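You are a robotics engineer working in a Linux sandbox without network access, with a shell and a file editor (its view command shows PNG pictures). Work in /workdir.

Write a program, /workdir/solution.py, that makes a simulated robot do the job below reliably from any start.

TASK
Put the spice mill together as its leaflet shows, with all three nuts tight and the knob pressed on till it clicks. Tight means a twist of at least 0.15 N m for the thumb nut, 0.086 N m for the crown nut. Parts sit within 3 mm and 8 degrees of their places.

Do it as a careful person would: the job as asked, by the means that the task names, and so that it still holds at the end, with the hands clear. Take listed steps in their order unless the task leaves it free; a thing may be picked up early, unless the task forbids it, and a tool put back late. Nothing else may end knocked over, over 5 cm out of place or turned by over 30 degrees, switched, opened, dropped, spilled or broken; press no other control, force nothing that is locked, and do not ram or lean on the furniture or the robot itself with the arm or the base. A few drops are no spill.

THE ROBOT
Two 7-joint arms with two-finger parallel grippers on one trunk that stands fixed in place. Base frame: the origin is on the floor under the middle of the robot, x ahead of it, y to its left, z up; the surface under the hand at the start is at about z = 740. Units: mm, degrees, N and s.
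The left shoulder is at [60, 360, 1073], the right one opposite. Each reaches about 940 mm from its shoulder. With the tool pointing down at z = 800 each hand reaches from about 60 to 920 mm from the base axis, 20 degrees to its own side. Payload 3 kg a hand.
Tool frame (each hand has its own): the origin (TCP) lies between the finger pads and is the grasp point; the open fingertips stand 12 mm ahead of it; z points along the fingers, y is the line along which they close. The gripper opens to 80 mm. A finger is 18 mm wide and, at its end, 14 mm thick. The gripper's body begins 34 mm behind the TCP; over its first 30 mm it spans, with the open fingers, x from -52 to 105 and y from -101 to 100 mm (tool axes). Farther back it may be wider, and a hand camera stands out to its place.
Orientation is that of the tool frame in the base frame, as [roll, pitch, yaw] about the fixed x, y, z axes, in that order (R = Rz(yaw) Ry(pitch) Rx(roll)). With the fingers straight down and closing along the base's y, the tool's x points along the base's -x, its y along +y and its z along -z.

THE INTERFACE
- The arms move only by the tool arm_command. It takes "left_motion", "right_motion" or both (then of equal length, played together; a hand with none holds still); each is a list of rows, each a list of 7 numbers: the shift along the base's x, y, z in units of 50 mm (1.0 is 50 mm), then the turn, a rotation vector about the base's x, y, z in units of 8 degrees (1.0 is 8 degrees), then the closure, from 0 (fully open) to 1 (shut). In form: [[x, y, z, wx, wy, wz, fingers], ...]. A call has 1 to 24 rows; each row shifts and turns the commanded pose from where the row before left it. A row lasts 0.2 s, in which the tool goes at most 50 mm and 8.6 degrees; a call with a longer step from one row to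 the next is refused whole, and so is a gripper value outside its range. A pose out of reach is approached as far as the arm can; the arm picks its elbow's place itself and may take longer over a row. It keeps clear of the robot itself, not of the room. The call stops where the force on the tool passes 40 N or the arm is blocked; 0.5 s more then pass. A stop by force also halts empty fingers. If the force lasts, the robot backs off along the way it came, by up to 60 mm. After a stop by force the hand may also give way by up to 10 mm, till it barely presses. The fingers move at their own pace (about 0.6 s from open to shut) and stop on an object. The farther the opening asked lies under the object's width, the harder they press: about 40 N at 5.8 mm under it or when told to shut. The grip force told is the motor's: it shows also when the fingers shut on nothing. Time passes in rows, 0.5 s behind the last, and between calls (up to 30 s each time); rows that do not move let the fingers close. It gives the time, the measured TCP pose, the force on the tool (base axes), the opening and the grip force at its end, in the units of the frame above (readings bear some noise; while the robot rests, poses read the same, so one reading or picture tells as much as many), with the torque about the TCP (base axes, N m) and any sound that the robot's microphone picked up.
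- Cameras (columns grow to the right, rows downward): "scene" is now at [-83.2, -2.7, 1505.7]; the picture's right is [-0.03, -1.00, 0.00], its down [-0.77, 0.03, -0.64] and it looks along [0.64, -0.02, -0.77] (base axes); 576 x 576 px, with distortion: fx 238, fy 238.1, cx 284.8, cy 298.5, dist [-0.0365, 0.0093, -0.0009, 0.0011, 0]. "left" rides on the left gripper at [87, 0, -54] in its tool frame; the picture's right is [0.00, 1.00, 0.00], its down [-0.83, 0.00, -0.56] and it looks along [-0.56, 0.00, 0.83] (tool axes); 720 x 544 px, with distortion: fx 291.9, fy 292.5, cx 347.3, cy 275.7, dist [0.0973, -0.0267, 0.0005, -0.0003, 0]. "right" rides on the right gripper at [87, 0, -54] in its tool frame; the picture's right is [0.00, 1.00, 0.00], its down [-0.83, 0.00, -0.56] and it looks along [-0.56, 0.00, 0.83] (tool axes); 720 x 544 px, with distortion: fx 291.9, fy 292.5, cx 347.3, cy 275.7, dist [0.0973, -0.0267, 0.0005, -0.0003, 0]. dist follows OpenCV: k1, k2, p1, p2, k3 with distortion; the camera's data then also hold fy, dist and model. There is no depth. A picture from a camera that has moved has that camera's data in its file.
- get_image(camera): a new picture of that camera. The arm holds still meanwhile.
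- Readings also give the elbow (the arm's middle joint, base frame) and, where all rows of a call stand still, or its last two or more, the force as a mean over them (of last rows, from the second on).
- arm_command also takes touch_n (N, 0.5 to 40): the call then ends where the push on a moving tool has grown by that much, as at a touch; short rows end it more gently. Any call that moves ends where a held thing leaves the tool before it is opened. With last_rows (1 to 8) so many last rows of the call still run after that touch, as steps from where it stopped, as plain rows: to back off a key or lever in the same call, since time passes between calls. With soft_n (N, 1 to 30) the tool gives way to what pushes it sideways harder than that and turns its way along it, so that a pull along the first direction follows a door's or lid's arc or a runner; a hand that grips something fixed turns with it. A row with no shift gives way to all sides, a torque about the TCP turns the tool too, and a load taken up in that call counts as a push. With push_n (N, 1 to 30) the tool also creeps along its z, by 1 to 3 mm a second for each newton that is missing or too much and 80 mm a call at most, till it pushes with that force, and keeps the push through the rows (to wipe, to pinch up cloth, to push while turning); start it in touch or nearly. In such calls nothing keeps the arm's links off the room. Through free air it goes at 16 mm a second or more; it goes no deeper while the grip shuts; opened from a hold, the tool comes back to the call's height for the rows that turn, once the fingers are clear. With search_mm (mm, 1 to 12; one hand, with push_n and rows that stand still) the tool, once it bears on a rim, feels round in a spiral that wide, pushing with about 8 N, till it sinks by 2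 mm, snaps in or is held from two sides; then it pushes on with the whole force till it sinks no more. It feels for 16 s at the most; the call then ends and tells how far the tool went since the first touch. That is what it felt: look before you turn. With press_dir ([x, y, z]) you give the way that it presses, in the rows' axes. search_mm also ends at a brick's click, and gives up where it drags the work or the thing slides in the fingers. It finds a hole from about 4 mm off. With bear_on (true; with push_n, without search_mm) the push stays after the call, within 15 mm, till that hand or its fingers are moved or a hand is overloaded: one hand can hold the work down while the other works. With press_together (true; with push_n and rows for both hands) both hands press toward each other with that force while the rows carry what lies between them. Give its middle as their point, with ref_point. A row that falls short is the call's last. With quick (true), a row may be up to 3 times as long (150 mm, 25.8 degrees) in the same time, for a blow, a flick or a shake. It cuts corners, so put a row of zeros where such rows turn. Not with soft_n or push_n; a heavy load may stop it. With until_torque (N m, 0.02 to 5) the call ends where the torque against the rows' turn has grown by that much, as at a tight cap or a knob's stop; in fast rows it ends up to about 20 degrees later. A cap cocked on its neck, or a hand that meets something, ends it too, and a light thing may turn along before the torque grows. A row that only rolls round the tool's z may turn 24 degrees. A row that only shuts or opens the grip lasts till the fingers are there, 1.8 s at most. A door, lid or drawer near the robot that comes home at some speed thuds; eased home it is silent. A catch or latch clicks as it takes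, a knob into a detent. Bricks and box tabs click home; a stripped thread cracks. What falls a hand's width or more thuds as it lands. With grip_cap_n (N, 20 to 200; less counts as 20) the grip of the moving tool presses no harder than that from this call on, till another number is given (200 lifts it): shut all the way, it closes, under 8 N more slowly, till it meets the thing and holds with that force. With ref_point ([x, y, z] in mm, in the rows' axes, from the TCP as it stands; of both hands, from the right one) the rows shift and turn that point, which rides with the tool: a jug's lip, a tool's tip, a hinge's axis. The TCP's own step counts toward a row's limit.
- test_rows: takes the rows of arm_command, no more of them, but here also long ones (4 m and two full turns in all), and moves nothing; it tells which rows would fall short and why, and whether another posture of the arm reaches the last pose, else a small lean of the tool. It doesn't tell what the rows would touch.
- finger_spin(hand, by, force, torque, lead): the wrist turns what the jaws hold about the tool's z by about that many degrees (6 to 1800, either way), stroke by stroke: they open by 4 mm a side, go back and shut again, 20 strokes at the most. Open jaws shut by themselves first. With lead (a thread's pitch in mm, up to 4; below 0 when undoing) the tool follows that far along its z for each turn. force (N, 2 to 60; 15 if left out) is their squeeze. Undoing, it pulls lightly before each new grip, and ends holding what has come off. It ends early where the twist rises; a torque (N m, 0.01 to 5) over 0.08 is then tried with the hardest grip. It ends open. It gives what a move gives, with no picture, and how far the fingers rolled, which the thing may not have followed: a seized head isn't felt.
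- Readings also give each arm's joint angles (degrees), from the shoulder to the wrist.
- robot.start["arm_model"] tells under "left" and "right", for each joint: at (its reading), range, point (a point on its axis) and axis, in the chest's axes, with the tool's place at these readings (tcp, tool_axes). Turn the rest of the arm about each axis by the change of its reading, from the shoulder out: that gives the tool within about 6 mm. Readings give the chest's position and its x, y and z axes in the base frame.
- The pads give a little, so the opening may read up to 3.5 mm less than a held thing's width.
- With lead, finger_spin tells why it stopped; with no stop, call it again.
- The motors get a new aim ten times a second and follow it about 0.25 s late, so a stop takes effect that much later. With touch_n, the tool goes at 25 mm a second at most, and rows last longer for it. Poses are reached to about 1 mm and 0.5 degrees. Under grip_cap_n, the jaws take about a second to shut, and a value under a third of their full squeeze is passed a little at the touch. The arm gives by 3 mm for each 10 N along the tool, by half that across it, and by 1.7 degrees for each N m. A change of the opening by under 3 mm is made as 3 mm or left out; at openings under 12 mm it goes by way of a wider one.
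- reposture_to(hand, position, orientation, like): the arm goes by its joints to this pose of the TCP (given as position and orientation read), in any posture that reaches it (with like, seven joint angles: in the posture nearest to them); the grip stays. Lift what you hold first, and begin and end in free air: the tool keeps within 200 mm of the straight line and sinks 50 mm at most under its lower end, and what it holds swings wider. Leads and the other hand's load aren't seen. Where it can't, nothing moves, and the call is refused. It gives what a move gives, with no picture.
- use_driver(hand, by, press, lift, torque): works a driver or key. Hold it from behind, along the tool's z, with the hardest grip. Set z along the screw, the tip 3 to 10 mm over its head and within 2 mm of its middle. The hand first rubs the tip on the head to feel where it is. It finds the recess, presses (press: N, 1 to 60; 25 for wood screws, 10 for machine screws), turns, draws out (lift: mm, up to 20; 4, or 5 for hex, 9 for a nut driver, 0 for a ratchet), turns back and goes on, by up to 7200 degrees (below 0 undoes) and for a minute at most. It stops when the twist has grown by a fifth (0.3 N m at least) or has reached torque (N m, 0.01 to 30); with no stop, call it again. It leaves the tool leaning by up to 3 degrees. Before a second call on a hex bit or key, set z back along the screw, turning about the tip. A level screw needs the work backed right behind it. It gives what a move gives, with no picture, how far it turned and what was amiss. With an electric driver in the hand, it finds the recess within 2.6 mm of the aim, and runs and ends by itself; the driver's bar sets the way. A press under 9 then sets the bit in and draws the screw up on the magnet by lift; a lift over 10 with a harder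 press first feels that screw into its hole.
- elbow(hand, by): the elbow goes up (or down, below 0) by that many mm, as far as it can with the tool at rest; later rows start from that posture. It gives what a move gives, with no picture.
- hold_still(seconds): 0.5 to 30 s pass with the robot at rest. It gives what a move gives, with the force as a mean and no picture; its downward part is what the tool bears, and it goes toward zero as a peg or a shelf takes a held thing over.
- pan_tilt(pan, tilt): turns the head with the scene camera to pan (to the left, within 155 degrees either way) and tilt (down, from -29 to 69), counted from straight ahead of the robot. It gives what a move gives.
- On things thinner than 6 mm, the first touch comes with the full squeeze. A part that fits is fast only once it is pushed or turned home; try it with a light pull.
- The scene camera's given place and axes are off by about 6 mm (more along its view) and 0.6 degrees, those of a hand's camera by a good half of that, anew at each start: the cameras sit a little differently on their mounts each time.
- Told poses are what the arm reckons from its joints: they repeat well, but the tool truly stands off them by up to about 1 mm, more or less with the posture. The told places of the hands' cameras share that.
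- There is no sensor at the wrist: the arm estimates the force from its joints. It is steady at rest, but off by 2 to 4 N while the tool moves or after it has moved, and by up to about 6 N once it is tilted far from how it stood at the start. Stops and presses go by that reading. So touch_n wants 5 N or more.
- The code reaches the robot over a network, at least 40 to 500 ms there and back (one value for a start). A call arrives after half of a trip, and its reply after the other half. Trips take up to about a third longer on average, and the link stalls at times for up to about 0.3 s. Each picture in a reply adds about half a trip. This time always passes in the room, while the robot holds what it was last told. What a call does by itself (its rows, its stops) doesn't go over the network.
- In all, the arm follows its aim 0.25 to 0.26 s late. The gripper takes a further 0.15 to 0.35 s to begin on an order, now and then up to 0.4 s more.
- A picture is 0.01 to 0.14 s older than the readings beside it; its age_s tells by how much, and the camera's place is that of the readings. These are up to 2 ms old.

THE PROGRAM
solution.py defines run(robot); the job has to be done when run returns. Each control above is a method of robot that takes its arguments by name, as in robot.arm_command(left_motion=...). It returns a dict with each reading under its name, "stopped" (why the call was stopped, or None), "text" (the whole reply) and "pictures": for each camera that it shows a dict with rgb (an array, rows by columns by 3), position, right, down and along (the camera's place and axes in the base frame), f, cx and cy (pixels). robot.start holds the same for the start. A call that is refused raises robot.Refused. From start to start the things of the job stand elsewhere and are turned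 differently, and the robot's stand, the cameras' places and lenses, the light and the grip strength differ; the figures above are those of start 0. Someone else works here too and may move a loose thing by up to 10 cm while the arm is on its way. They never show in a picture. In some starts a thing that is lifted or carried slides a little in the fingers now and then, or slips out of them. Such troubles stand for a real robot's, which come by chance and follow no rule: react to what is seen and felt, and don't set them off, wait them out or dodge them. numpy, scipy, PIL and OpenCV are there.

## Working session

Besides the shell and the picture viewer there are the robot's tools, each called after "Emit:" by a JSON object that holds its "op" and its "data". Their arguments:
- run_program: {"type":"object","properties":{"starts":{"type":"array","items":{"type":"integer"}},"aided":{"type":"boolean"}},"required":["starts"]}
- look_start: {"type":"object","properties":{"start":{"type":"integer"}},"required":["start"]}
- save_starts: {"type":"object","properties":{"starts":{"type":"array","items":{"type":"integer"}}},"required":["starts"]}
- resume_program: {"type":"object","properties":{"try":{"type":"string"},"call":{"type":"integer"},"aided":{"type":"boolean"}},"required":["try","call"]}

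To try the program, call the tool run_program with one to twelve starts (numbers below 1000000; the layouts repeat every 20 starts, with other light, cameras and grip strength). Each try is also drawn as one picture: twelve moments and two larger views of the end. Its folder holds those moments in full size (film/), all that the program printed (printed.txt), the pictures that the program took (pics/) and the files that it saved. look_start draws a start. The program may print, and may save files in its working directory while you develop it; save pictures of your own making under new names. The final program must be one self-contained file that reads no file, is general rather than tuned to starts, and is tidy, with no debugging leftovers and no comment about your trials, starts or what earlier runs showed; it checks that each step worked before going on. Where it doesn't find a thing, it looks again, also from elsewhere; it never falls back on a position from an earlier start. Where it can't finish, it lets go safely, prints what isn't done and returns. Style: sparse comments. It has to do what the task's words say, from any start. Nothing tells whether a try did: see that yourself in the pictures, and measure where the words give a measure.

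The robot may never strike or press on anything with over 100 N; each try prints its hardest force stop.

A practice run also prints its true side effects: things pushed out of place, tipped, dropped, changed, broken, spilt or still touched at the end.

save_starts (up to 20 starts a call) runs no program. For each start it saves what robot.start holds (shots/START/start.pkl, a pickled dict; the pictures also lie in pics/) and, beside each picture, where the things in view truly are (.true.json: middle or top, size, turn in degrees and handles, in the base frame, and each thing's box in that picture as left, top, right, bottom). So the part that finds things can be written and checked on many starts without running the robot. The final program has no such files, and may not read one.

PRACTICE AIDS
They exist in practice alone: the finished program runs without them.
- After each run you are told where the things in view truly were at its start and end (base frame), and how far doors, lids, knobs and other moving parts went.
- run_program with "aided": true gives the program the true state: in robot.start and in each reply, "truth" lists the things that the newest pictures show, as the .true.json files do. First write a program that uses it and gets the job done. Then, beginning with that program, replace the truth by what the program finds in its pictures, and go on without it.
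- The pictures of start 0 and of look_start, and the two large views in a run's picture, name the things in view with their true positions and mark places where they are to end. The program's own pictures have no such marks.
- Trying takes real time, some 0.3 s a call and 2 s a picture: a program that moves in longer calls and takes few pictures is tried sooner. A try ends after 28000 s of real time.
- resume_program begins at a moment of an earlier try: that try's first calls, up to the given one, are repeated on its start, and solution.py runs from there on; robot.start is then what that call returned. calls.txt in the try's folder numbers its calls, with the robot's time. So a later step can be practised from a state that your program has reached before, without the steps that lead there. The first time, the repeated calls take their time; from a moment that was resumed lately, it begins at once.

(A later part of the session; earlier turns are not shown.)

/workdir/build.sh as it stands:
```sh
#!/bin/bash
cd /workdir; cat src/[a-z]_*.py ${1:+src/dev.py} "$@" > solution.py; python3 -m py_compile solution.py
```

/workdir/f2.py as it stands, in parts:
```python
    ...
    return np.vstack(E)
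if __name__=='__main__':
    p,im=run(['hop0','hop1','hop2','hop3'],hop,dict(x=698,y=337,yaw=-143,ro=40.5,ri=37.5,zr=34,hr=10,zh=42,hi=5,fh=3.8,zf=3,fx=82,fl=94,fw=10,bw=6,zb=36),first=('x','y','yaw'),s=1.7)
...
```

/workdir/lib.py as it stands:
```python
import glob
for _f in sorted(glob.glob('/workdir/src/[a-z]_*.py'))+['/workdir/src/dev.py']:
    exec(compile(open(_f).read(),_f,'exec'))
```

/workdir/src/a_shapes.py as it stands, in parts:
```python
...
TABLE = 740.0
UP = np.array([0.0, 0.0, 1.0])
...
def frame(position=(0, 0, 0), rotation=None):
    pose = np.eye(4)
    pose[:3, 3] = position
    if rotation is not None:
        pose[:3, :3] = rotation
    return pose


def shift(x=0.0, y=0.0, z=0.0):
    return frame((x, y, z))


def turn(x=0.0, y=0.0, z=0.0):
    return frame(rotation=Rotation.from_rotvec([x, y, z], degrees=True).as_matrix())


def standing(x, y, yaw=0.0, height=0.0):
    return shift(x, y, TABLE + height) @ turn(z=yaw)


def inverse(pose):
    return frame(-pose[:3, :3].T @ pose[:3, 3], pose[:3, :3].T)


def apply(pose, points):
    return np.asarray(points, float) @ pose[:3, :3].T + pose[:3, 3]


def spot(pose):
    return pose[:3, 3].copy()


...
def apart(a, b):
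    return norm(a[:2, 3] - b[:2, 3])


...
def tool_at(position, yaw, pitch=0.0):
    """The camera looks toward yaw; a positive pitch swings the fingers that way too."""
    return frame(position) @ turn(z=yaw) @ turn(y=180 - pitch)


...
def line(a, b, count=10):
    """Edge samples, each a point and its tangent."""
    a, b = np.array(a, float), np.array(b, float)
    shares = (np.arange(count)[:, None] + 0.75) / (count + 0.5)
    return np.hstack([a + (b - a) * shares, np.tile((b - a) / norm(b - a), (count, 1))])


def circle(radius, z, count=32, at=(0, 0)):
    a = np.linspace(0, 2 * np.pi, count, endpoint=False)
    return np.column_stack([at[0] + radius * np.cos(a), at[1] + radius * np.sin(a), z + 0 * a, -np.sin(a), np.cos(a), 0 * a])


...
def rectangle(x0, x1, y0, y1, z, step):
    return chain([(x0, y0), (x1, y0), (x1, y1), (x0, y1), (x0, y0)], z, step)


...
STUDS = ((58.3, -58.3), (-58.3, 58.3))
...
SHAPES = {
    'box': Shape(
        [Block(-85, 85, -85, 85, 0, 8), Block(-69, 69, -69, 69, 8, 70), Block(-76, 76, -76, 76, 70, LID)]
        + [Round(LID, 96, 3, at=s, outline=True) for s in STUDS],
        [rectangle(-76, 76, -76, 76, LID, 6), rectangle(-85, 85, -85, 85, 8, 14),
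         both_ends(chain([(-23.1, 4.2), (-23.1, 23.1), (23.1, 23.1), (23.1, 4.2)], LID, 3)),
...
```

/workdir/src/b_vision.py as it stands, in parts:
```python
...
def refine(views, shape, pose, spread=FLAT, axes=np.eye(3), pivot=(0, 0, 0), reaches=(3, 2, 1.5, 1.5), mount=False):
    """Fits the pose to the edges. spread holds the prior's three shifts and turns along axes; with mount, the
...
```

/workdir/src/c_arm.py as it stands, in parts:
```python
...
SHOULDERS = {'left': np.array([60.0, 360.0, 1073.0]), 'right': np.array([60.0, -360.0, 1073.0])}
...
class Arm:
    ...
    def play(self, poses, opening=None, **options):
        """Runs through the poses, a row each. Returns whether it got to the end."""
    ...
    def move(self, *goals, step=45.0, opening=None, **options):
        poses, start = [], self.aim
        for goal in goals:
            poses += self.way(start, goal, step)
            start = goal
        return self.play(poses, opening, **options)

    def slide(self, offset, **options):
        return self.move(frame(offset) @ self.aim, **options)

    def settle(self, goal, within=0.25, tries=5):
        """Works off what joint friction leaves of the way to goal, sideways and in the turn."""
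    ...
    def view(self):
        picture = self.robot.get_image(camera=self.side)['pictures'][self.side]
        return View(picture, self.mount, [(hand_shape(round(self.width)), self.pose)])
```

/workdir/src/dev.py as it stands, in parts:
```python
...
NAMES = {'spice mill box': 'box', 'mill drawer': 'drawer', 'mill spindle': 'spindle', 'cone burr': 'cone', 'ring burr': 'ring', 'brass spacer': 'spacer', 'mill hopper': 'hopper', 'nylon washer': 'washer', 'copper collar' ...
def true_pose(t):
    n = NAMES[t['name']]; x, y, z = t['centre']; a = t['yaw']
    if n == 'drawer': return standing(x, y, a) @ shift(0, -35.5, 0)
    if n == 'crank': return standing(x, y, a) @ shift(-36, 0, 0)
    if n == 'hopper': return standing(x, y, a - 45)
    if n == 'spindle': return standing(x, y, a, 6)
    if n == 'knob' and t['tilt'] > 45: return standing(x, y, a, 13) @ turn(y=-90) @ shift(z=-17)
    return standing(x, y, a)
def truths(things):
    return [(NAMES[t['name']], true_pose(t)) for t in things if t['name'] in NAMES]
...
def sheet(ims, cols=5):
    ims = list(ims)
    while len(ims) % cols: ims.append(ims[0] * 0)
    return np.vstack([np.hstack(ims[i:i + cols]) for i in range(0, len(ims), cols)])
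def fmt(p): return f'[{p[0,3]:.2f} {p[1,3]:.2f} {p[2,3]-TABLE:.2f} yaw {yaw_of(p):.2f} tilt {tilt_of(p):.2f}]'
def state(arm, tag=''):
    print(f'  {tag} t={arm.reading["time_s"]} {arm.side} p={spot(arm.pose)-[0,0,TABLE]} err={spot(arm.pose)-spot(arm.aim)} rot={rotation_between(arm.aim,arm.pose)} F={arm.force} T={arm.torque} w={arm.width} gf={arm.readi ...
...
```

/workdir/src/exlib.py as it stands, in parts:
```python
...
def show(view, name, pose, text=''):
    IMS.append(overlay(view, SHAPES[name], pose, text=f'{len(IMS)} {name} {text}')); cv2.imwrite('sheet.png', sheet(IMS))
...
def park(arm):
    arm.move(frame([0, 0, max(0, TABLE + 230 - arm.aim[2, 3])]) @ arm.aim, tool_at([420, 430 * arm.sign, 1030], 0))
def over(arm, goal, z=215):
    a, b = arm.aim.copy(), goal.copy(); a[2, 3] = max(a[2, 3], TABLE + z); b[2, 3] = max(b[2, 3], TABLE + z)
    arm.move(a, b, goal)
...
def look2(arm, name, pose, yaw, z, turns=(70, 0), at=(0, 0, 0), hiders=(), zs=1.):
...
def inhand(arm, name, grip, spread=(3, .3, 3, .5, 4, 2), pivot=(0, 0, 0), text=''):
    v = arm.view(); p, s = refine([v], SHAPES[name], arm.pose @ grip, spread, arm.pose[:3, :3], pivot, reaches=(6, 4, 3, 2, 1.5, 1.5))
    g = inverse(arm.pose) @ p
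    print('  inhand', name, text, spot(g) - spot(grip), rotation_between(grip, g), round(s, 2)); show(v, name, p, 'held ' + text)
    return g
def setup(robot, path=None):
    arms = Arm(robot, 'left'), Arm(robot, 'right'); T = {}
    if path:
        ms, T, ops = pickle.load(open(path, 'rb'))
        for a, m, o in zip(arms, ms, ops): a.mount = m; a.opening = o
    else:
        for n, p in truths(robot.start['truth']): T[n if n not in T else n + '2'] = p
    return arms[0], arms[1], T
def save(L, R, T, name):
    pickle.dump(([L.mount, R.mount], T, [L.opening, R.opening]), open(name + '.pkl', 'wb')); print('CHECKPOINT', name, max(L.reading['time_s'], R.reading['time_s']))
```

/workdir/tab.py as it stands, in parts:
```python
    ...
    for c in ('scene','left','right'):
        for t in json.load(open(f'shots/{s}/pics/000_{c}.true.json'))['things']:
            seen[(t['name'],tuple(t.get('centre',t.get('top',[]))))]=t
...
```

```bash
cd /workdir && cat > layouts.py <<'E'
from lib import *
import json
def layout(s):
    seen={}
    for c in ('scene','left','right'):
        for t in json.load(open(f'shots/{s}/pics/000_{c}.true.json'))['things']:
            seen[(t['name'],tuple(t.get('centre',t.get('top',[]))))]=t
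    return list(seen.values())
if __name__=='__main__':
    ims=[]
    for s in range(20):
        im=np.full((330,440,3),255,np.uint8); k=.44
        px=lambda p:(int(220-p[1]*k),int(330-(p[0]-280)*k))
        for t in layout(s):
            if t['name'] in NAMES:
                n=NAMES[t['name']]; p=true_pose(t); sk=apply(p,SHAPES[n].skin)
                h=cv2.convexHull(np.array([px(q) for q in sk]))
                cv2.polylines(im,[h],True,(0,0,0),1); c=px(spot(p))
                if n=='box': cv2.line(im,c,px(apply(p,(0,-208,0))),(0,0,255),2); [cv2.circle(im,px(apply(p,(*q,0))),3,(255,0,0),-1) for q in STUDS]
                elif n!='spindle': cv2.putText(im,n[:4],(c[0]+5,c[1]),0,.35,(0,120,0),1)
            elif 'centre' in t:
                p=standing(*t['centre'][:2],t['yaw']); a,b=np.array(t['size'][:2])/2
                cv2.polylines(im,[np.array([px(apply(p,(i*a,j*b,0))) for i,j in((1,1),(1,-1),(-1,-1),(-1,1))])],True,(200,100,200),1)
        for sh in SHOULDERS.values(): cv2.circle(im,px(sh),int(797*k),(200,200,200),1)
        cv2.putText(im,str(s),(5,20),0,.6,(0,0,255),2); cv2.rectangle(im,(0,0),(439,329),(0,0,0),1); ims.append(im)
    cv2.imwrite('pics/lay.png',sheet(ims,4))
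    for n,p in truths(layout(1)): print(n,fmt(p))
E
python3 layouts.py
cat > src/ex5.py <<'E'
def run(robot):
    L, R, T = setup(robot, '/workdir/runs/007_start1/c1.pkl')
    a = R; box = T['box']
    g = box @ tool_at([49.5, 0, 83.5], 90)
    a.grip(70); over(a, shift(z=30) @ g); a.settle(shift(z=30) @ g)
    a.move(g, touch_n=8); state(a, 'down'); a.grip(0); state(a, 'shut')
    grip = inverse(a.pose) @ box
    goal = shift(-55, -10, 0) @ box @ turn(z=40)
    poses = [shift(-55 * s, -10 * s, 0) @ box @ turn(z=40 * s) @ inverse(grip) for s in np.linspace(0, 1, 13)[1:]]
    for k in range(3):
        a.play(poses[4 * k:4 * k + 4]); state(a, 'drag')
    a.grip(70); a.slide([0, 0, 60])
    print(fmt(goal))
    box = look2(a, 'box', goal, 20, 170)
E
./build.sh src/exlib.py src/ex5.py
```

```text
box [659.00 31.00 0.00 yaw -90.00 tilt 0.00]
drawer [722.62 -256.51 0.00 yaw 179.00 tilt 0.00]
spindle [516.00 177.00 6.00 yaw -80.00 tilt 0.00]
cone [418.00 260.00 0.00 yaw -86.00 tilt 0.00]
ring [688.00 185.00 0.00 yaw -155.00 tilt 0.00]
spacer [472.00 -27.00 0.00 yaw -97.00 tilt 0.00]
hopper [698.00 337.00 0.00 yaw -143.00 tilt 0.00]
washer [744.00 -98.00 0.00 yaw 147.00 tilt 0.00]
collar [427.00 -102.00 0.00 yaw -162.00 tilt 0.00]
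crank [594.91 -120.49 0.00 yaw -176.00 tilt 0.00]
thumb nut [538.00 -68.00 0.00 yaw 145.00 tilt 0.00]
thumb nut [686.00 -113.00 0.00 yaw 161.00 tilt 0.00]
crown nut [643.00 -163.00 0.00 yaw 8.00 tilt 0.00]
knob [614.76 -268.13 13.00 yaw 119.00 tilt 90.00]
block [516.00 177.00 0.00 yaw -80.00 tilt 0.00]
```

Emit:
{"op": "resume_program", "data": {"try": "007_start1", "call": 18}}

```text
start 1: the program ran to its end; ended at 59 s after 21 calls; force stops 0; side effects: none; picture: runs/008_start1/film.png
truly, at the start (base frame, mm): spice mill box middle [659.0, 31.0, 788.0], turned -90.0 degrees; mill drawer middle [722.0, -292.0, 760.0], turned 179.0 degrees; mill spindle middle [516.0, 177.0, 798.0], turned -80.0 degrees; cone burr middle [418.0, 260.0, 750.0], turned -86.0 degrees; ring burr middle [688.0, 185.0, 748.0], turned -155.0 degrees; brass spacer middle [472.0, -27.0, 750.0], turned -97.0 degrees; mill hopper middle [698.0, 337.0, 761.0], turned -98.0 degrees; nylon washer middle [744.0, -98.0, 742.0], turned 147.0 degrees; copper collar middle [427.0, -102.0, 744.0], turned -162.0 degrees; mill crank middle [559.0, -123.0, 750.0], turned -176.0 degrees; thumb nut middle [538.0, -68.0, 747.0], turned 145.0 degrees; thumb nut middle [686.0, -113.0, 747.0], turned 161.0 degrees; crown nut middle [643.0, -163.0, 749.0], turned 8.0 degrees; crank knob middle [623.0, -283.0, 753.0], turned 119.0 degrees; spindle block middle [516.0, 177.0, 751.0], turned -80.0 degrees; spice mill leaflet middle [909.0, 40.0, 873.0], turned -90.0 degrees
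truly, at the end (base frame, mm): spice mill box middle [618.0, 29.0, 788.0], turned -62.0 degrees; mill drawer middle [722.0, -292.0, 760.0], turned 179.0 degrees; mill spindle middle [516.0, 177.0, 798.0], turned -80.0 degrees; cone burr middle [418.0, 260.0, 750.0], turned -86.0 degrees; ring burr middle [688.0, 185.0, 748.0], turned -155.0 degrees; brass spacer middle [472.0, -27.0, 750.0], turned -97.0 degrees; mill hopper middle [698.0, 337.0, 761.0], turned -98.0 degrees; nylon washer middle [744.0, -98.0, 742.0], turned 147.0 degrees; copper collar middle [427.0, -102.0, 744.0], turned -162.0 degrees; mill crank middle [559.0, -123.0, 750.0], turned -176.0 degrees; thumb nut middle [538.0, -68.0, 747.0], turned 145.0 degrees; thumb nut middle [686.0, -113.0, 747.0], turned 161.0 degrees; crown nut middle [643.0, -163.0, 749.0], turned 8.0 degrees; crank knob middle [623.0, -283.0, 753.0], turned 119.0 degrees; spindle block middle [516.0, 177.0, 751.0], turned -80.0 degrees; spice mill leaflet middle [909.0, 40.0, 873.0], turned -90.0 degrees
  down t=43.5 right p=[658.9 -17.4  83.2] err=[0.78 0.37 0.09] rot=[-0.    0.2   0.21] F=[-2.4 -1.3 -0.5] T=[ 0.16 -0.16  0.09] w=70.0 gf=0.0 stop=None []
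  shut t=46.3 right p=[658.9 -17.9  83.2] err=[ 0.78 -0.13  0.09] rot=[-0.1   0.2   0.21] F=[-1.8 -0.6 -0.3] T=[0.11 0.08 0.1 ] w=53.0 gf=30.1 stop=None []
  drag t=47.7 right p=[654.5 -20.3  82.6] err=[ 2.51 -0.6  -0.6 ] rot=[ 0.1   0.02 -1.13] F=[ 2.4  1.6 -0.1] T=[ 0.27  0.16 -0.48] w=55.1 gf=29.9 stop=None []
  drag t=49.1 right p=[646.8 -19.8  82.1] err=[ 2.38 -0.9  -1.1 ] rot=[ 0.27 -0.09 -0.97] F=[ 6.2  0.3 -0.8] T=[ 0.44  0.22 -0.49] w=57.1 gf=29.1 stop=None []
  drag t=50.6 right p=[638.6 -16.1  82.1] err=[ 3.   -0.36 -1.1 ] rot=[ 0.09  0.21 -1.  ] F=[3.9 0.8 1. ] T=[ 0.4  -0.11 -0.65] w=58.0 gf=30.4 stop=None []
[603.04 21.74 -0.39 yaw -49.91 tilt 0.00]
look box [607.77 23.48 -0.61 yaw -50.01 tilt 0.00] was [603.04 21.74 -0.39 yaw -49.91 tilt 0.00] 0.1 0.13
```

View /workdir/pics/lay.png

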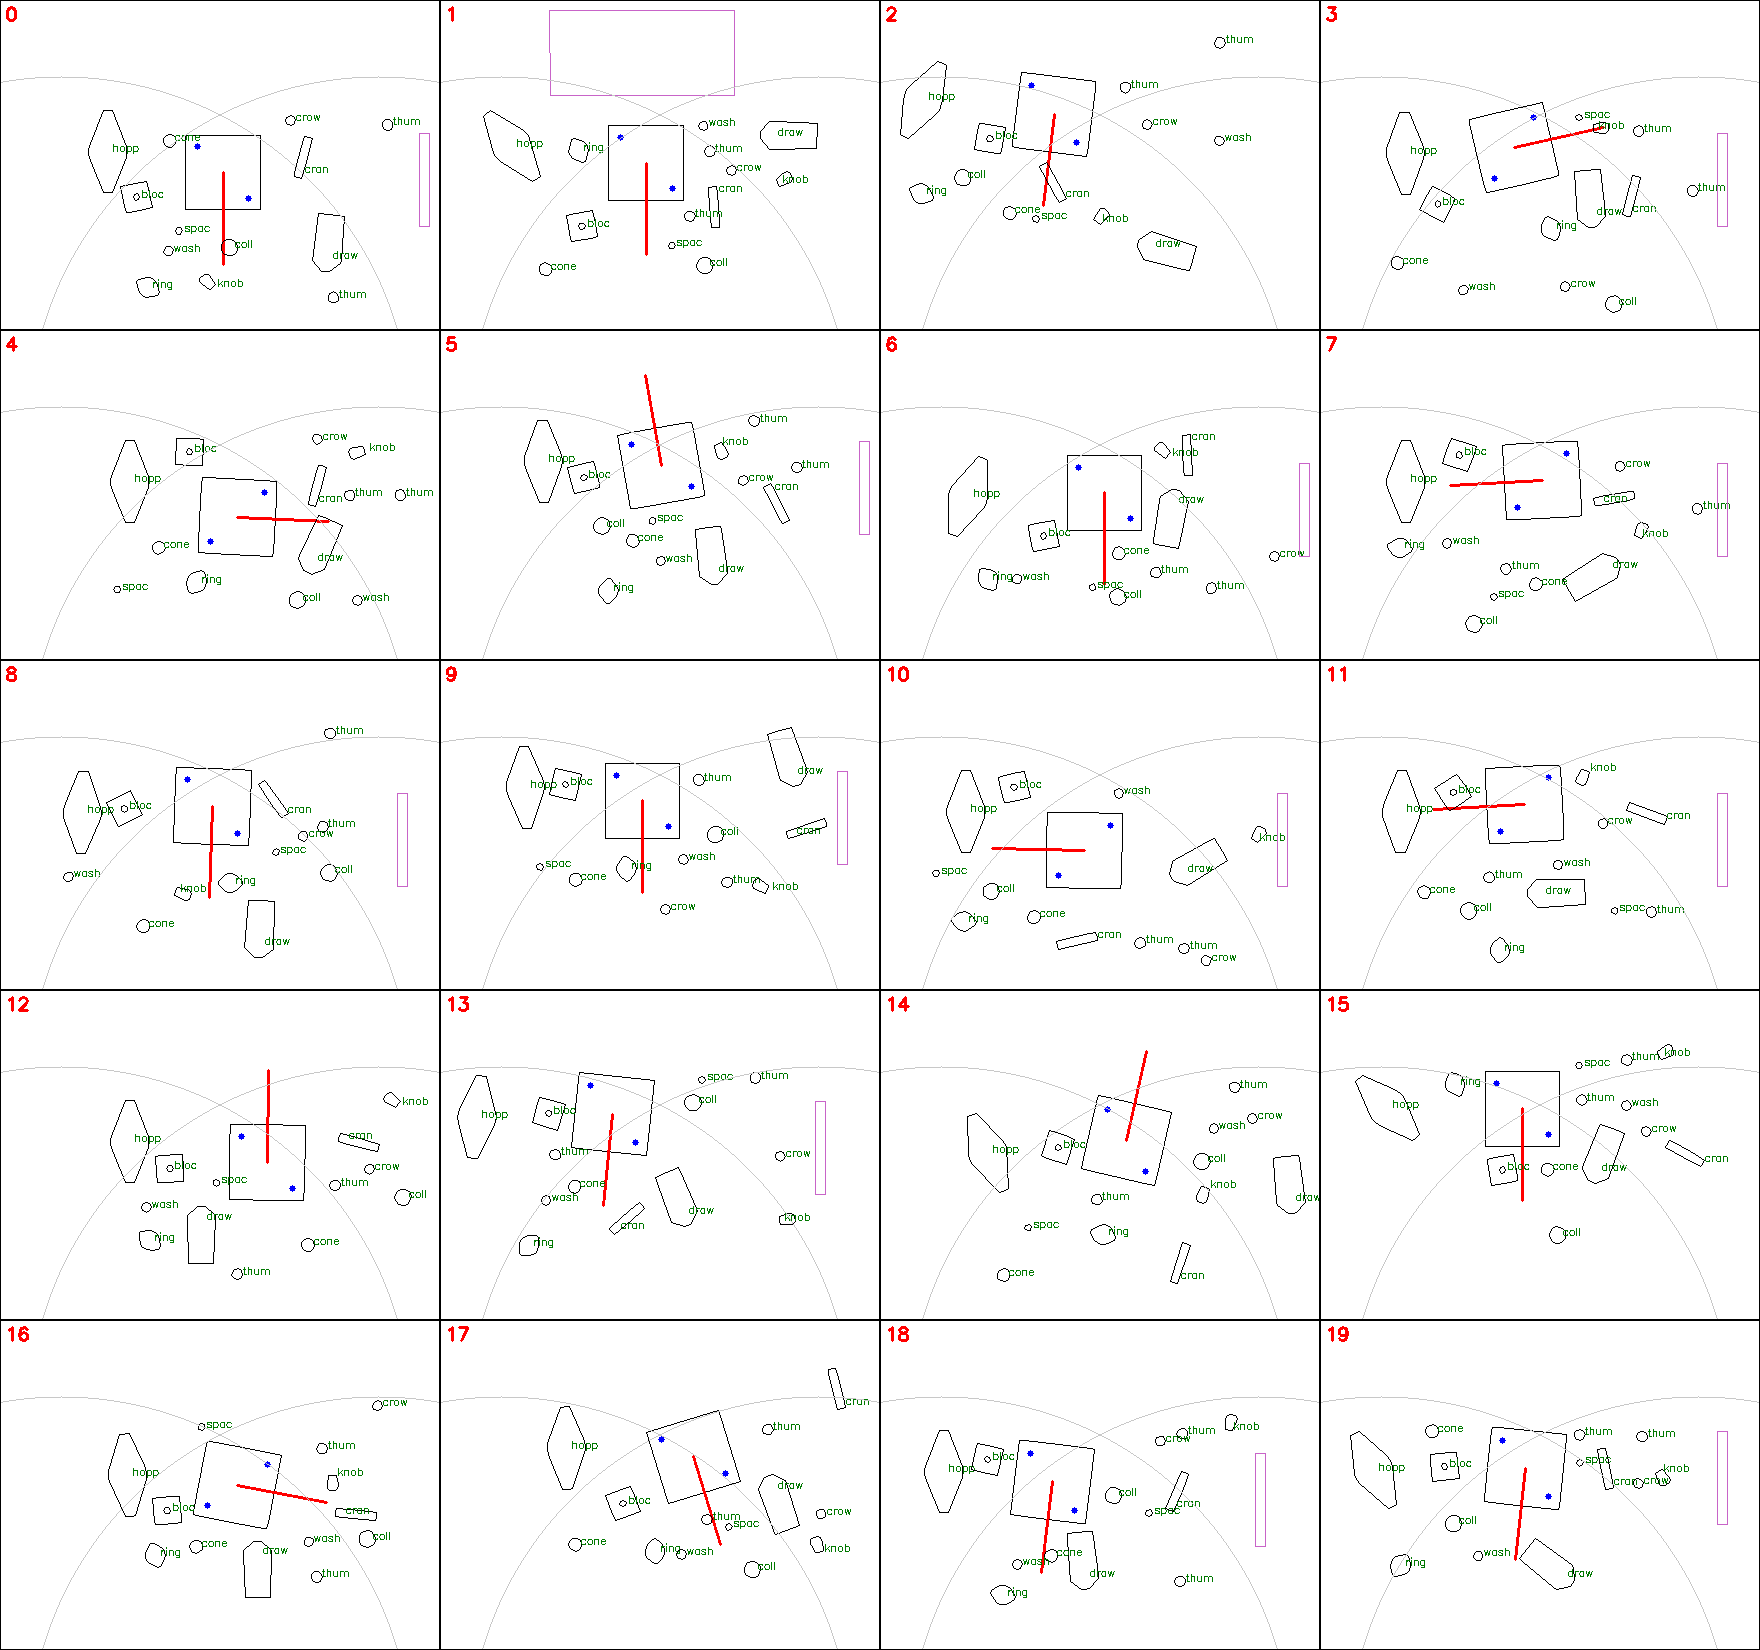

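```bash
cd /workdir && cat > src/ex5.py <<'E'
def run(robot):
    L, R, T = setup(robot, '/workdir/runs/007_start1/c1.pkl')
    a = R; box = T['box']
    g = box @ tool_at([0, 0, 83], 90 - 45)
    a.grip(12); over(a, shift(z=25) @ g); a.settle(shift(z=25) @ g)
    a.move(g, touch_n=8); state(a, 'down'); a.grip(80); state(a, 'spread')
    grip = inverse(a.pose) @ box
    for k in range(3):
        a.slide([-20, 5, 0], step=7); state(a, 'drag')
    inhand(a, 'box', grip, (3, 3, 3, 5, 5, 5))
    for k in range(4):
        a.play([a.aim @ turn(z=-5 * i) for i in range(1, 5)]); state(a, 'turn')
    inhand(a, 'box', grip, (3, 3, 3, 5, 5, 5))
    goal = a.pose @ grip
    a.grip(12); state(a, 'free'); a.slide([0, 0, 60])
    print(fmt(goal))
    box = look2(a, 'box', goal, 20, 170)
E
./build.sh src/exlib.py src/ex5.py
```

```text
(no output)
```

Emit:
{"op": "resume_program", "data": {"try": "007_start1", "call": 18}}

```text
start 1: the program ran to its end; ended at 83 s after 24 calls; force stops 0; side effects: none; picture: runs/009_start1/film.png
truly, at the start (base frame, mm): spice mill box middle [659.0, 31.0, 788.0], turned -90.0 degrees; mill drawer middle [722.0, -292.0, 760.0], turned 179.0 degrees; mill spindle middle [516.0, 177.0, 798.0], turned -80.0 degrees; cone burr middle [418.0, 260.0, 750.0], turned -86.0 degrees; ring burr middle [688.0, 185.0, 748.0], turned -155.0 degrees; brass spacer middle [472.0, -27.0, 750.0], turned -97.0 degrees; mill hopper middle [698.0, 337.0, 761.0], turned -98.0 degrees; nylon washer middle [744.0, -98.0, 742.0], turned 147.0 degrees; copper collar middle [427.0, -102.0, 744.0], turned -162.0 degrees; mill crank middle [559.0, -123.0, 750.0], turned -176.0 degrees; thumb nut middle [538.0, -68.0, 747.0], turned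 145.0 degrees; thumb nut middle [686.0, -113.0, 747.0], turned 161.0 degrees; crown nut middle [643.0, -163.0, 749.0], turned 8.0 degrees; crank knob middle [623.0, -283.0, 753.0], turned 119.0 degrees; spindle block middle [516.0, 177.0, 751.0], turned -80.0 degrees; spice mill leaflet middle [909.0, 40.0, 873.0], turned -90.0 degrees
truly, at the end (base frame, mm): spice mill box middle [599.0, 48.0, 788.0], turned -10.0 degrees; mill drawer middle [722.0, -292.0, 760.0], turned 179.0 degrees; mill spindle middle [505.0, 181.0, 798.0], turned -94.0 degrees; cone burr middle [418.0, 260.0, 750.0], turned -86.0 degrees; ring burr middle [688.0, 185.0, 748.0], turned -155.0 degrees; brass spacer middle [472.0, -27.0, 750.0], turned -97.0 degrees; mill hopper middle [698.0, 337.0, 761.0], turned -98.0 degrees; nylon washer middle [744.0, -98.0, 742.0], turned 147.0 degrees; copper collar middle [427.0, -102.0, 744.0], turned -162.0 degrees; mill crank middle [559.0, -123.0, 750.0], turned -176.0 degrees; thumb nut middle [538.0, -70.0, 747.0], turned 139.0 degrees; thumb nut middle [686.0, -113.0, 747.0], turned 161.0 degrees; crown nut middle [643.0, -163.0, 749.0], turned 8.0 degrees; crank knob middle [623.0, -283.0, 753.0], turned 119.0 degrees; spindle block middle [504.0, 181.0, 751.0], turned -94.0 degrees; spice mill leaflet middle [909.0, 40.0, 873.0], turned -90.0 degrees
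  down t=41.5 right p=[659.2  32.1  83. ] err=[1.16 0.37 0.39] rot=[ 0.07 -0.07  0.21] F=[-0.2 -0.3 -1.3] T=[0.03 0.02 0.09] w=11.7 gf=0.1 stop=None []
  spread t=53.5 right p=[658.8  31.6  82.6] err=[ 0.76 -0.13 -0.01] rot=[-0.07  0.07  0.01] F=[-2.3 -1.9  0.5] T=[0.33 0.03 0.01] w=18.9 gf=0.1 stop=None []
  drag t=56.9 right p=[638.4  36.4  82.8] err=[ 0.36 -0.33  0.19] rot=[-0.   -0.    0.21] F=[ 1.  -1.2 -2.9] T=[-0.22  0.65 -0.17] w=18.9 gf=0.1 stop=None []
  drag t=58.9 right p=[619.5  41.2  82.9] err=[ 1.46 -0.53  0.29] rot=[-0.   -0.   -0.09] F=[ 4.5  0.  -0.2] T=[-0.19  0.79 -0.07] w=18.9 gf=0.1 stop=None []
  drag t=61.1 right p=[599.5  46.4  83.1] err=[ 1.46 -0.33  0.49] rot=[-0.   -0.    0.01] F=[ 3.9 -3.5 -0.6] T=[ 0.75  0.47 -0.2 ] w=18.9 gf=0.1 stop=None []
  inhand box  [-0.34  0.74  0.41] [ 0.26  0.03 -0.3 ] 0.86
  turn t=64.3 right p=[598.6  47.6  82.9] err=[0.56 0.87 0.29] rot=[-0.05  0.13  0.01] F=[-0.6 -0.6 -1.2] T=[0.09 0.05 0.33] w=18.9 gf=0.0 stop=None []
  turn t=66.6 right p=[598.8  47.6  82.6] err=[ 0.76  0.87 -0.01] rot=[ 0.21  0.08 -0.79] F=[-0.8  0.1 -0.4] T=[ 0.05 -0.05 -0.83] w=18.9 gf=0.1 stop=None []
  turn t=72.2 right p=[598.5  46.9  82.1] err=[ 0.46  0.17 -0.51] rot=[0.26 0.17 0.11] F=[-3.4 -0.7 -2.4] T=[ 0.23 -0.64 -0.06] w=18.9 gf=0.1 stop=None []
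  turn t=74.9 right p=[598.6  48.2  82.2] err=[ 0.56  1.47 -0.41] rot=[ 0.19  0.25 -0.39] F=[ 0.5  3.6 -2.2] T=[-0.14 -0.03 -0.28] w=18.9 gf=0.1 stop=None []
  inhand box  [-0.75  0.43 -0.45] [ 0.4  -0.04 -0.14] 0.88
  free t=77.4 right p=[598.7  47.2  82.2] err=[ 0.66  0.47 -0.41] rot=[0.19 0.25 0.11] F=[-1.3 -0.6 -0.4] T=[ 0.11 -0.05 -0.01] w=12.6 gf=0.0 stop=None []
[597.88 47.87 -0.79 yaw -10.31 tilt 0.41]
look box [597.79 48.85 -0.83 yaw -9.98 tilt 0.41] was [597.88 47.87 -0.79 yaw -10.31 tilt 0.41] 0.59 0.86
```

```bash
cd /workdir
cat >> src/exlib.py <<'E'
def pick(arm, name, pose, grasp, opening, up=60):
    goal = pose @ grasp
    arm.opening = opening; over(arm, shift(z=25) @ goal); arm.settle(shift(z=25) @ goal)
    arm.move(goal, touch_n=10); arm.settle(goal); state(arm, 'down'); arm.grip(0); state(arm, 'shut')
    grip = inverse(arm.pose) @ pose
    print('   offset', spot(grip) - spot(inverse(grasp)))
    grip[1, 3] = inverse(grasp)[1, 3]
    arm.slide([0, 0, up], step=15); state(arm, 'lifted')
    return grip
def lookbox(arm, box, yaw, z, hiders=(), turns=(70, 0)):
    return look2(arm, 'box', box, yaw, z, turns, hiders=list(hiders))
E
cat > src/ex6.py <<'E'
def run(robot):
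    L, R, T = setup(robot, '/workdir/runs/007_start1/c1.pkl')
    a = R
    d = look2(a, 'drawer', T['drawer'], -20, 110, at=(0, 35, 0))
    grip = pick(a, 'drawer', d, tool_at([0, 15, 27], 90), 78)
    grip = inhand(a, 'drawer', grip, pivot=(0, 15, 27))
    box = T['box']
    pre = lambda y, z: box @ shift(0, y, z) @ inverse(grip)
    over(a, pre(-69 - 100 - 22, 90))
    v = a.view(); v.hiders.append((SHAPES['drawer'], a.pose @ grip)); show(v, 'box', box); print(fmt(refine([v], SHAPES['box'], box, (20, 20, .01, .01, .01, 20))[0]))
    grip = inhand(a, 'drawer', grip, pivot=(0, 15, 27))
    a.move(pre(-69 - 100 - 22, 10.5), step=20); a.settle(pre(-69 - 100 - 22, 10.5)); state(a, 'before')
    a.move(pre(-69 - 100 - 4, 10.5), step=10); a.settle(pre(-69 - 100 - 4, 10.5)); state(a, 'mouth')
    a.move(pre(-69 - 48, 10.5), touch_n=7); state(a, 'in')
    a.move(pre(-69 - 48, 8.5), touch_n=7); state(a, 'set')
    a.grip(78); a.slide([0, 0, 30]); 
    push = lambda y, z=30: box @ tool_at([0, y, z], 90)
    a.move(push(-69 - 48 - 29 - 9 - 10, 65), opening=0); a.move(push(-69 - 48 - 29 - 9 - 10, 36)); state(a, 'behind')
    a.move(push(-69 - 29 - 9 - 3, 36), touch_n=8); state(a, 'pushed')
    a.move(push(-69 - 29 - 9 + 1, 36), touch_n=8); state(a, 'pushed')
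    a.move(push(-69 - 29 - 9 - 25, 36), push(-69 - 29 - 9 - 90, 130), opening=60)
    v = a.view(); v.hiders.append((SHAPES['box'], box)); show(v, 'drawer', box @ shift(0, -69, 8))
    park(R); T['drawer'] = box @ shift(0, -69, 8)
    a = L
    b = look2(a, 'block', T['block'], -10, 150, hiders=[(SHAPES['spindle'], T['spindle'])])
    s = look2(a, 'spindle', b @ shift(z=6), -10, 130, hiders=[(SHAPES['block'], b)], zs=.01)
    grip = pick(a, 'spindle', s, tool_at([0, 0, 75], 90), 30, 40)
    grip = inhand(a, 'spindle', grip, pivot=(0, 0, 75))
    box = lookbox(a, box, 0, 190, [])
    grip = inhand(a, 'spindle', grip, pivot=(0, 0, 75))
    pre = lambda z: box @ shift(0, 0, z) @ inverse(grip)
    a.move(pre(67), step=20); a.settle(pre(67)); state(a, 'above')
    v = a.view(); show(v, 'spindle', a.pose @ grip); show(v, 'box', box)
    T['box'] = box; T['grip'] = grip; save(L, R, T, 'c2')
    a.move(pre(48), touch_n=7); state(a, 'in')
    a.grip(30); a.slide([0, 0, 50]); 
    s = look2(a, 'spindle', box @ shift(z=48), 0, 175, hiders=[(SHAPES['box'], box)], zs=1)
    save(L, R, T, 'c3')
E
./build.sh src/exlib.py src/ex6.py
```

```text
(no output)
```

Emit:
{"op": "resume_program", "data": {"try": "007_start1", "call": 18}}

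```text
start 1: the program ran to its end; ended at 140 s after 84 calls; force stops 0; side effects: none; picture: runs/010_start1/film.png
truly, at the start (base frame, mm): spice mill box middle [659.0, 31.0, 788.0], turned -90.0 degrees; mill drawer middle [722.0, -292.0, 760.0], turned 179.0 degrees; mill spindle middle [516.0, 177.0, 798.0], turned -80.0 degrees; cone burr middle [418.0, 260.0, 750.0], turned -86.0 degrees; ring burr middle [688.0, 185.0, 748.0], turned -155.0 degrees; brass spacer middle [472.0, -27.0, 750.0], turned -97.0 degrees; mill hopper middle [698.0, 337.0, 761.0], turned -98.0 degrees; nylon washer middle [744.0, -98.0, 742.0], turned 147.0 degrees; copper collar middle [427.0, -102.0, 744.0], turned -162.0 degrees; mill crank middle [559.0, -123.0, 750.0], turned -176.0 degrees; thumb nut middle [538.0, -68.0, 747.0], turned 145.0 degrees; thumb nut middle [686.0, -113.0, 747.0], turned 161.0 degrees; crown nut middle [643.0, -163.0, 749.0], turned 8.0 degrees; crank knob middle [623.0, -283.0, 753.0], turned 119.0 degrees; spindle block middle [516.0, 177.0, 751.0], turned -80.0 degrees; spice mill leaflet middle [909.0, 40.0, 873.0], turned -90.0 degrees
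truly, at the end (base frame, mm): spice mill box middle [659.0, 31.0, 788.0], turned -90.0 degrees; mill drawer middle [624.0, 32.0, 770.0], turned -90.0 degrees; mill spindle middle [658.0, 31.0, 840.0], turned -90.0 degrees; cone burr middle [418.0, 260.0, 750.0], turned -86.0 degrees; ring burr middle [688.0, 185.0, 748.0], turned -155.0 degrees; brass spacer middle [472.0, -27.0, 750.0], turned -97.0 degrees; mill hopper middle [698.0, 337.0, 761.0], turned -98.0 degrees; nylon washer middle [744.0, -98.0, 742.0], turned 147.0 degrees; copper collar middle [427.0, -102.0, 744.0], turned -162.0 degrees; mill crank middle [559.0, -123.0, 750.0], turned -176.0 degrees; thumb nut middle [538.0, -68.0, 747.0], turned 145.0 degrees; thumb nut middle [686.0, -113.0, 747.0], turned 161.0 degrees; crown nut middle [643.0, -163.0, 749.0], turned 8.0 degrees; crank knob middle [623.0, -283.0, 753.0], turned 119.0 degrees; spice mill leaflet middle [909.0, 40.0, 873.0], turned -90.0 degrees; spindle block middle [516.0, 177.0, 751.0], turned -80.0 degrees
32.1  36.6] err=[ 0.44 -0.12 -0.05] rot=[ 0.38  0.21 -0.04] F=[-0.5 -0.5 -1.4] T=[ 0.13 -0.17 -0.2 ] w=58.0 gf=30.0 stop=None []
  mouth t=72.4 right p=[499.4  31.2  36.2] err=[ 0.47 -0.48 -0.29] rot=[ 0.12  0.13 -0.02] F=[-1.6  0.4 -1.1] T=[ 0.03  0.08 -0.04] w=58.0 gf=29.9 stop=None []
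  in t=75.3 right p=[556.4  31.6  35.9] err=[ 0.28 -0.57 -0.4 ] rot=[ 0.22  0.13 -0.02] F=[-1.1 -1.4 -1.8] T=[0.08 0.03 0.05] w=58.0 gf=30.2 stop=None []
  set t=76.2 right p=[556.6  31.9  35.4] err=[ 0.48 -0.27  1.1 ] rot=[ 0.32  0.03 -0.02] F=[-1.3 -1.7  1. ] T=[ 0.23 -0.02  0.02] w=58.0 gf=29.9 stop=None []
  behind t=81.6 right p=[494.   31.2  35.7] err=[ 0.96 -0.27  0.08] rot=[-0.    0.1  -0.09] F=[-0.5  0.2 -1. ] T=[ 0.09 -0.04  0.01] w=0.0 gf=23.3 stop=None []
  pushed t=84.5 right p=[548.6  31.5  35.5] err=[ 0.56 -0.06 -0.11] rot=[-0.    0.1  -0.09] F=[-1.4 -0.3 -0.5] T=[ 0.02 -0.12 -0.06] w=0.0 gf=23.1 stop=None []
  pushed t=85.3 right p=[550.3  31.8  35.4] err=[-1.74  0.23 -0.21] rot=[-0.    0.2  -0.09] F=[-6.1 -2.5  0.4] T=[ 0.07  0.03 -0.11] w=0.0 gf=23.3 stop=None []
look block [515.15 176.80 -0.04 yaw -80.08 tilt 0.00] was [516.00 177.00 0.00 yaw -80.00 tilt 0.00] 0.64 0.92
look spindle [515.74 177.08 5.96 yaw -80.08 tilt 0.00] was [515.15 176.80 5.96 yaw -80.08 tilt 0.00] 0.51 0.88
  down t=115.0 left p=[515.8 177.2  80.4] err=[-0.26 -0.32  0.56] rot=[-0.18 -0.13  0.08] F=[-0.7 -1.5 -0.3] T=[ 0.14 -0.08 -0.02] w=29.9 gf=0.1 stop=None []
  shut t=117.1 left p=[515.8 177.2  80.4] err=[-0.26 -0.32  0.56] rot=[-0.08 -0.12  0.08] F=[-0.7 -1.4 -0.3] T=[ 0.15 -0.07 -0.01] w=8.7 gf=29.4 stop=None []
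   offset [ 0.21  0.03 -0.56]
  lifted t=118.3 left p=[515.7 177.5 120.4] err=[-0.36 -0.02  0.56] rot=[-0.18 -0.13  0.08] F=[-0.9 -0.6 -1.2] T=[ 0.1  -0.04  0.06] w=9.0 gf=29.9 stop=None []
  inhand spindle  [-0.6   0.49 -1.08] [-0.14 -1.02 -0.02] 0.81
look box [657.79 31.75 -0.23 yaw -89.80 tilt 0.00] was [658.04 31.74 -0.39 yaw -89.91 tilt 0.00] 0.62 0.83
  inhand spindle  [ 0.3   0.25 -0.57] [0.11 0.54 0.03] 0.84
  above t=129.7 left p=[658.4  31.3 139.3] err=[-0.63 -0.53  0.16] rot=[ 0.03  0.11 -0.09] F=[-1.6 -1.6 -0.3] T=[ 0.19 -0.21 -0.07] w=9.0 gf=30.3 stop=None []
CHECKPOINT c2 129.7
  in t=131.4 left p=[658.   31.1 122.3] err=[-0.21 -0.07  1.74] rot=[ 0.23 -0.19  0.01] F=[0.4 0.4 2. ] T=[ 0.21 -0.33 -0.02] w=9.0 gf=30.1 stop=None []
look spindle [657.68 31.62 47.90 yaw -89.73 tilt 0.00] was [657.79 31.75 47.77 yaw -89.80 tilt 0.00] 0.62 0.9
CHECKPOINT c3 139.6
```

```bash
cd /workdir && head -20 runs/010_start1/printed.txt; tail -5 runs/010_start1/calls.txt; ls runs/010_start1
```

```text
look drawer [721.89 -256.85 -1.13 yaw 179.06 tilt 0.00] was [722.62 -256.51 0.00 yaw 179.00 tilt 0.00] 0.45 0.54
  down t=51.1 right p=[ 721.5 -272.    25.2] err=[ 1.02  0.36 -0.03] rot=[ 0.    0.1  -0.16] F=[-1.8 -0.3  0.5] T=[ 0.13 -0.08  0.03] w=80.1 gf=0.1 stop=None []
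  shut t=53.7 right p=[ 721.6 -272.    25.3] err=[1.12 0.36 0.07] rot=[0.   0.   0.04] F=[-0.9 -0.7 -0.4] T=[0.26 0.01 0.06] w=58.0 gf=29.8 stop=None []
   offset [ 0.15  0.06 -0.57]
  lifted t=55.1 right p=[ 721. -272.   85.] err=[ 0.52  0.36 -0.23] rot=[0.   0.1  0.04] F=[-1.4  0.7 -1.6] T=[ 0.03  0.   -0.09] w=58.0 gf=29.4 stop=None []
  inhand drawer  [ 0.55  0.33 -0.54] [-0.27  1.09  0.72] 0.62
[659.78 30.85 -0.39 yaw -89.98 tilt 0.00]
  inhand drawer  [-0.7  -0.75  0.34] [-0.16 -1.27 -0.82] 0.51
  before t=66.2 right p=[482.   32.1  36.6] err=[ 0.44 -0.12 -0.05] rot=[ 0.38  0.21 -0.04] F=[-0.5 -0.5 -1.4] T=[ 0.13 -0.17 -0.2 ] w=58.0 gf=30.0 stop=None []
  mouth t=72.4 right p=[499.4  31.2  36.2] err=[ 0.47 -0.48 -0.29] rot=[ 0.12  0.13 -0.02] F=[-1.6  0.4 -1.1] T=[ 0.03  0.08 -0.04] w=58.0 gf=29.9 stop=None []
  in t=75.3 right p=[556.4  31.6  35.9] err=[ 0.28 -0.57 -0.4 ] rot=[ 0.22  0.13 -0.02] F=[-1.1 -1.4 -1.8] T=[0.08 0.03 0.05] w=58.0 gf=30.2 stop=None []
  set t=76.2 right p=[556.6  31.9  35.4] err=[ 0.48 -0.27  1.1 ] rot=[ 0.32  0.03 -0.02] F=[-1.3 -1.7  1. ] T=[ 0.23 -0.02  0.02] w=58.0 gf=29.9 stop=None []
  behind t=81.6 right p=[494.   31.2  35.7] err=[ 0.96 -0.27  0.08] rot=[-0.    0.1  -0.09] F=[-0.5  0.2 -1. ] T=[ 0.09 -0.04  0.01] w=0.0 gf=23.3 stop=None []
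  pushed t=84.5 right p=[548.6  31.5  35.5] err=[ 0.56 -0.06 -0.11] rot=[-0.    0.1  -0.09] F=[-1.4 -0.3 -0.5] T=[ 0.02 -0.12 -0.06] w=0.0 gf=23.1 stop=None []
  pushed t=85.3 right p=[550.3  31.8  35.4] err=[-1.74  0.23 -0.21] rot=[-0.    0.2  -0.09] F=[-6.1 -2.5  0.4] T=[ 0.07  0.03 -0.11] w=0.0 gf=23.3 stop=None []
look block [515.15 176.80 -0.04 yaw -80.08 tilt 0.00] was [516.00 177.00 0.00 yaw -80.00 tilt 0.00] 0.64 0.92
look spindle [515.74 177.08 5.96 yaw -80.08 tilt 0.00] was [515.15 176.80 5.96 yaw -80.08 tilt 0.00] 0.51 0.88
  down t=115.0 left p=[515.8 177.2  80.4] err=[-0.26 -0.32  0.56] rot=[-0.18 -0.13  0.08] F=[-0.7 -1.5 -0.3] T=[ 0.14 -0.08 -0.02] w=29.9 gf=0.1 stop=None []
  shut t=117.1 left p=[515.8 177.2  80.4] err=[-0.26 -0.32  0.56] rot=[-0.08 -0.12  0.08] F=[-0.7 -1.4 -0.3] T=[ 0.15 -0.07 -0.01] w=8.7 gf=29.4 stop=None []
   offset [ 0.21  0.03 -0.56]
98 134.5 s arm_command
99 137.0 s arm_command
100 137.1 s get_image
101 139.6 s arm_command
102 139.8 s get_image
c2.pkl
c3.pkl
calls.txt
film
film.png
pics
printed.txt
sheet.png
solution.py
```

View /workdir/runs/010_start1/sheet.png

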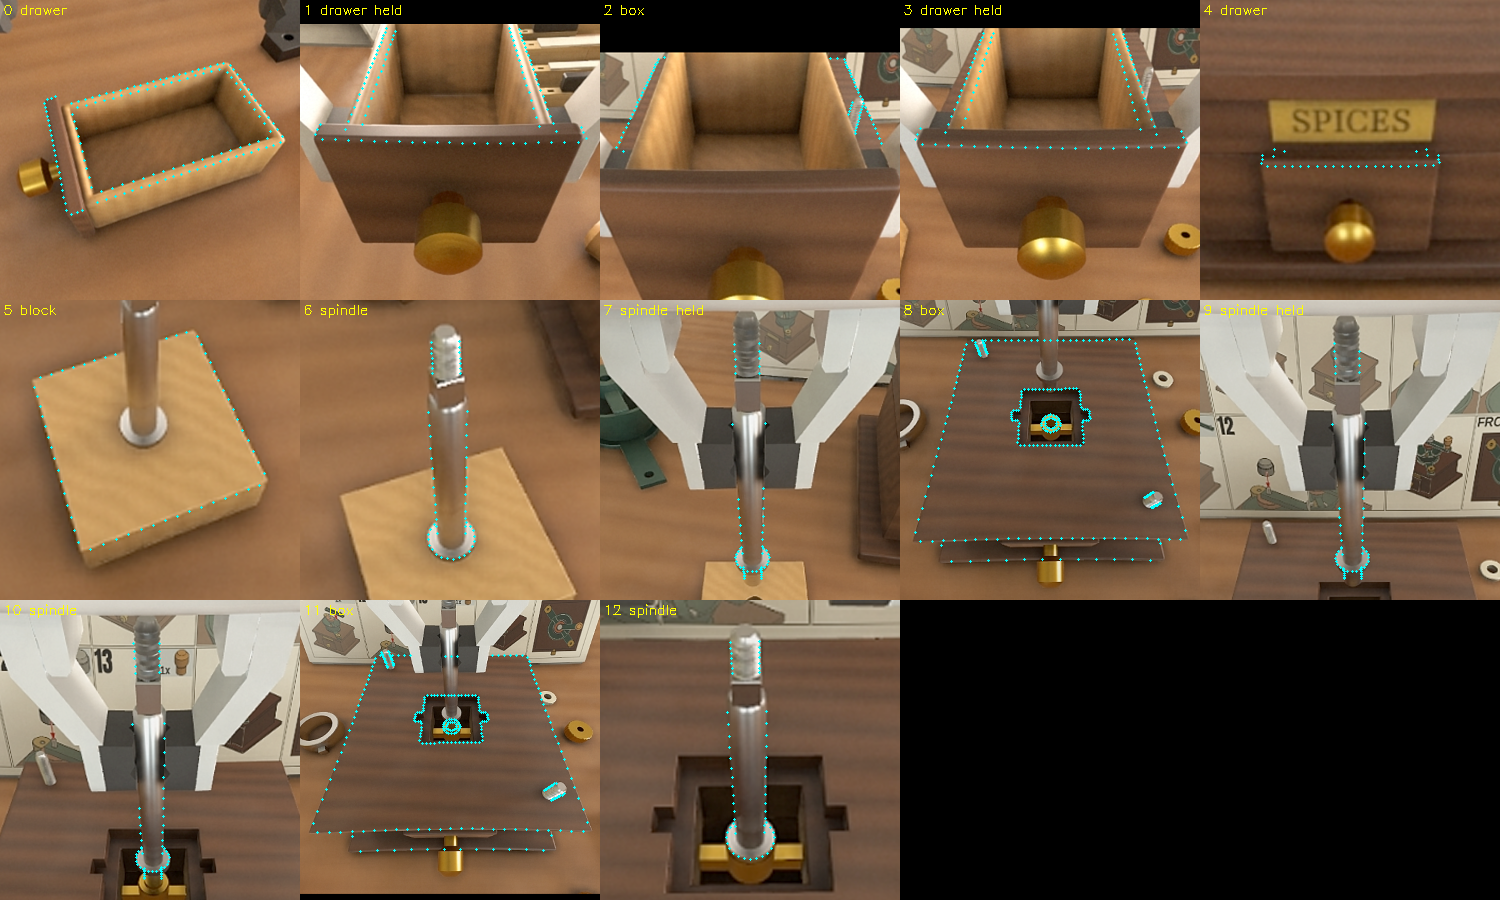

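```bash
cd /workdir && cat >> src/exlib.py <<'E'
def lookspindle(arm, box, yaw, z, hiders, turns=(70, 0)):
    views = []
    for d in turns:
        goal = tool_at(spot(box) + z * UP, yaw + d)
        (over if apart(arm.aim, goal) > 40 else Arm.move)(arm, goal); v = arm.view(); v.hiders += [(s, p if k else arm.pose @ p) for s, p, k in hiders]; views.append(v)
    b, s1 = refine(views, SHAPES['box'], box, (20, 20, .5, .01, .01, 20))
    for v in views: v.hiders.append((SHAPES['box'], b))
    sp, s2 = refine(views, SHAPES['spindle'], b @ shift(z=48), (.3, .3, .01, 2, 2, .01), pivot=(0, 0, 16))
    print('lookspindle box', fmt(b), round(s1, 2), 'tip', apply(sp, (0, 0, 100)) - spot(b), round(s2, 2)); show(views[-1], 'spindle', sp)
    return b, apply(sp, (0, 0, 100))
def thread(a, name, grip, box, tip, lowest, yaw=0):
    pre = lambda z: frame([tip[0], tip[1], box[2, 3] + z]) @ turn(z=yaw) @ inverse(grip)
    a.move(pre(156), step=20); a.settle(pre(156)); state(a, 'above')
    show(a.view(), name, a.pose @ grip)
    a.move(pre(143), touch_n=6); a.settle(pre(143)); state(a, 'on tip')
    a.move(pre(lowest), touch_n=6); state(a, 'down'); print('   bottom at', (a.pose @ grip)[2, 3] - TABLE)
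    show(a.view(), name, a.pose @ grip)
    if a.stopped:
        a.play([a.aim] * 3, push_n=6, search_mm=2); state(a, 'search'); print('   bottom at', (a.pose @ grip)[2, 3] - TABLE)
        a.move(frame([0, 0, box[2, 3] + lowest - (a.pose @ grip)[2, 3]]) @ a.aim, touch_n=6); state(a, 'down'); print('   bottom at', (a.pose @ grip)[2, 3] - TABLE)
E
cat > src/ex7.py <<'E'
def run(robot):
    L, R, T = setup(robot, '/workdir/runs/010_start1/c3.pkl')
    a = L; box = T['box']
    p = look2(a, 'cone', T['cone'], 0, 70)
    grip = pick(a, 'cone', frame(spot(p)), tool_at([0, 0, 14], 0), 50)
    grip = inhand(a, 'cone', grip, pivot=(0, 0, 10))
    box, tip = lookspindle(a, box, 0, 190, [(SHAPES['cone'], grip, 0)])
    thread(a, 'cone', grip, box, tip, 107)
    a.grip(45); state(a, 'released'); show(a.view(), 'cone', box @ shift(z=66)); a.slide([0, 0, 70])
    save(L, R, T, 'c4')
    p = look2(a, 'ring', T['ring'], -30, 110)
    grip = pick(a, 'ring', p, tool_at([0, 0, 20], 180), 65)
    grip = inhand(a, 'ring', grip, pivot=(0, 0, 10))
    box, tip = lookspindle(a, box, -90, 190, [(SHAPES['ring'], grip, 0), (SHAPES['cone'], box @ shift(z=66), 1)])
    grip = inhand(a, 'ring', grip, pivot=(0, 0, 10))
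    goal = box @ shift(z=100) @ turn(z=180) @ inverse(grip)
    a.move(goal, touch_n=6); a.settle(goal); state(a, 'ring low'); show(a.view(), 'ring', a.pose @ grip)
    T['box'] = box; T['grip'] = grip; save(L, R, T, 'c5')
    a.grip(55); state(a, 'released'); show(a.view(), 'ring', box @ shift(z=70)); a.slide([0, 0, 70])
    save(L, R, T, 'c6')
E
./build.sh src/exlib.py src/ex7.py
```

```text
(no output)
```

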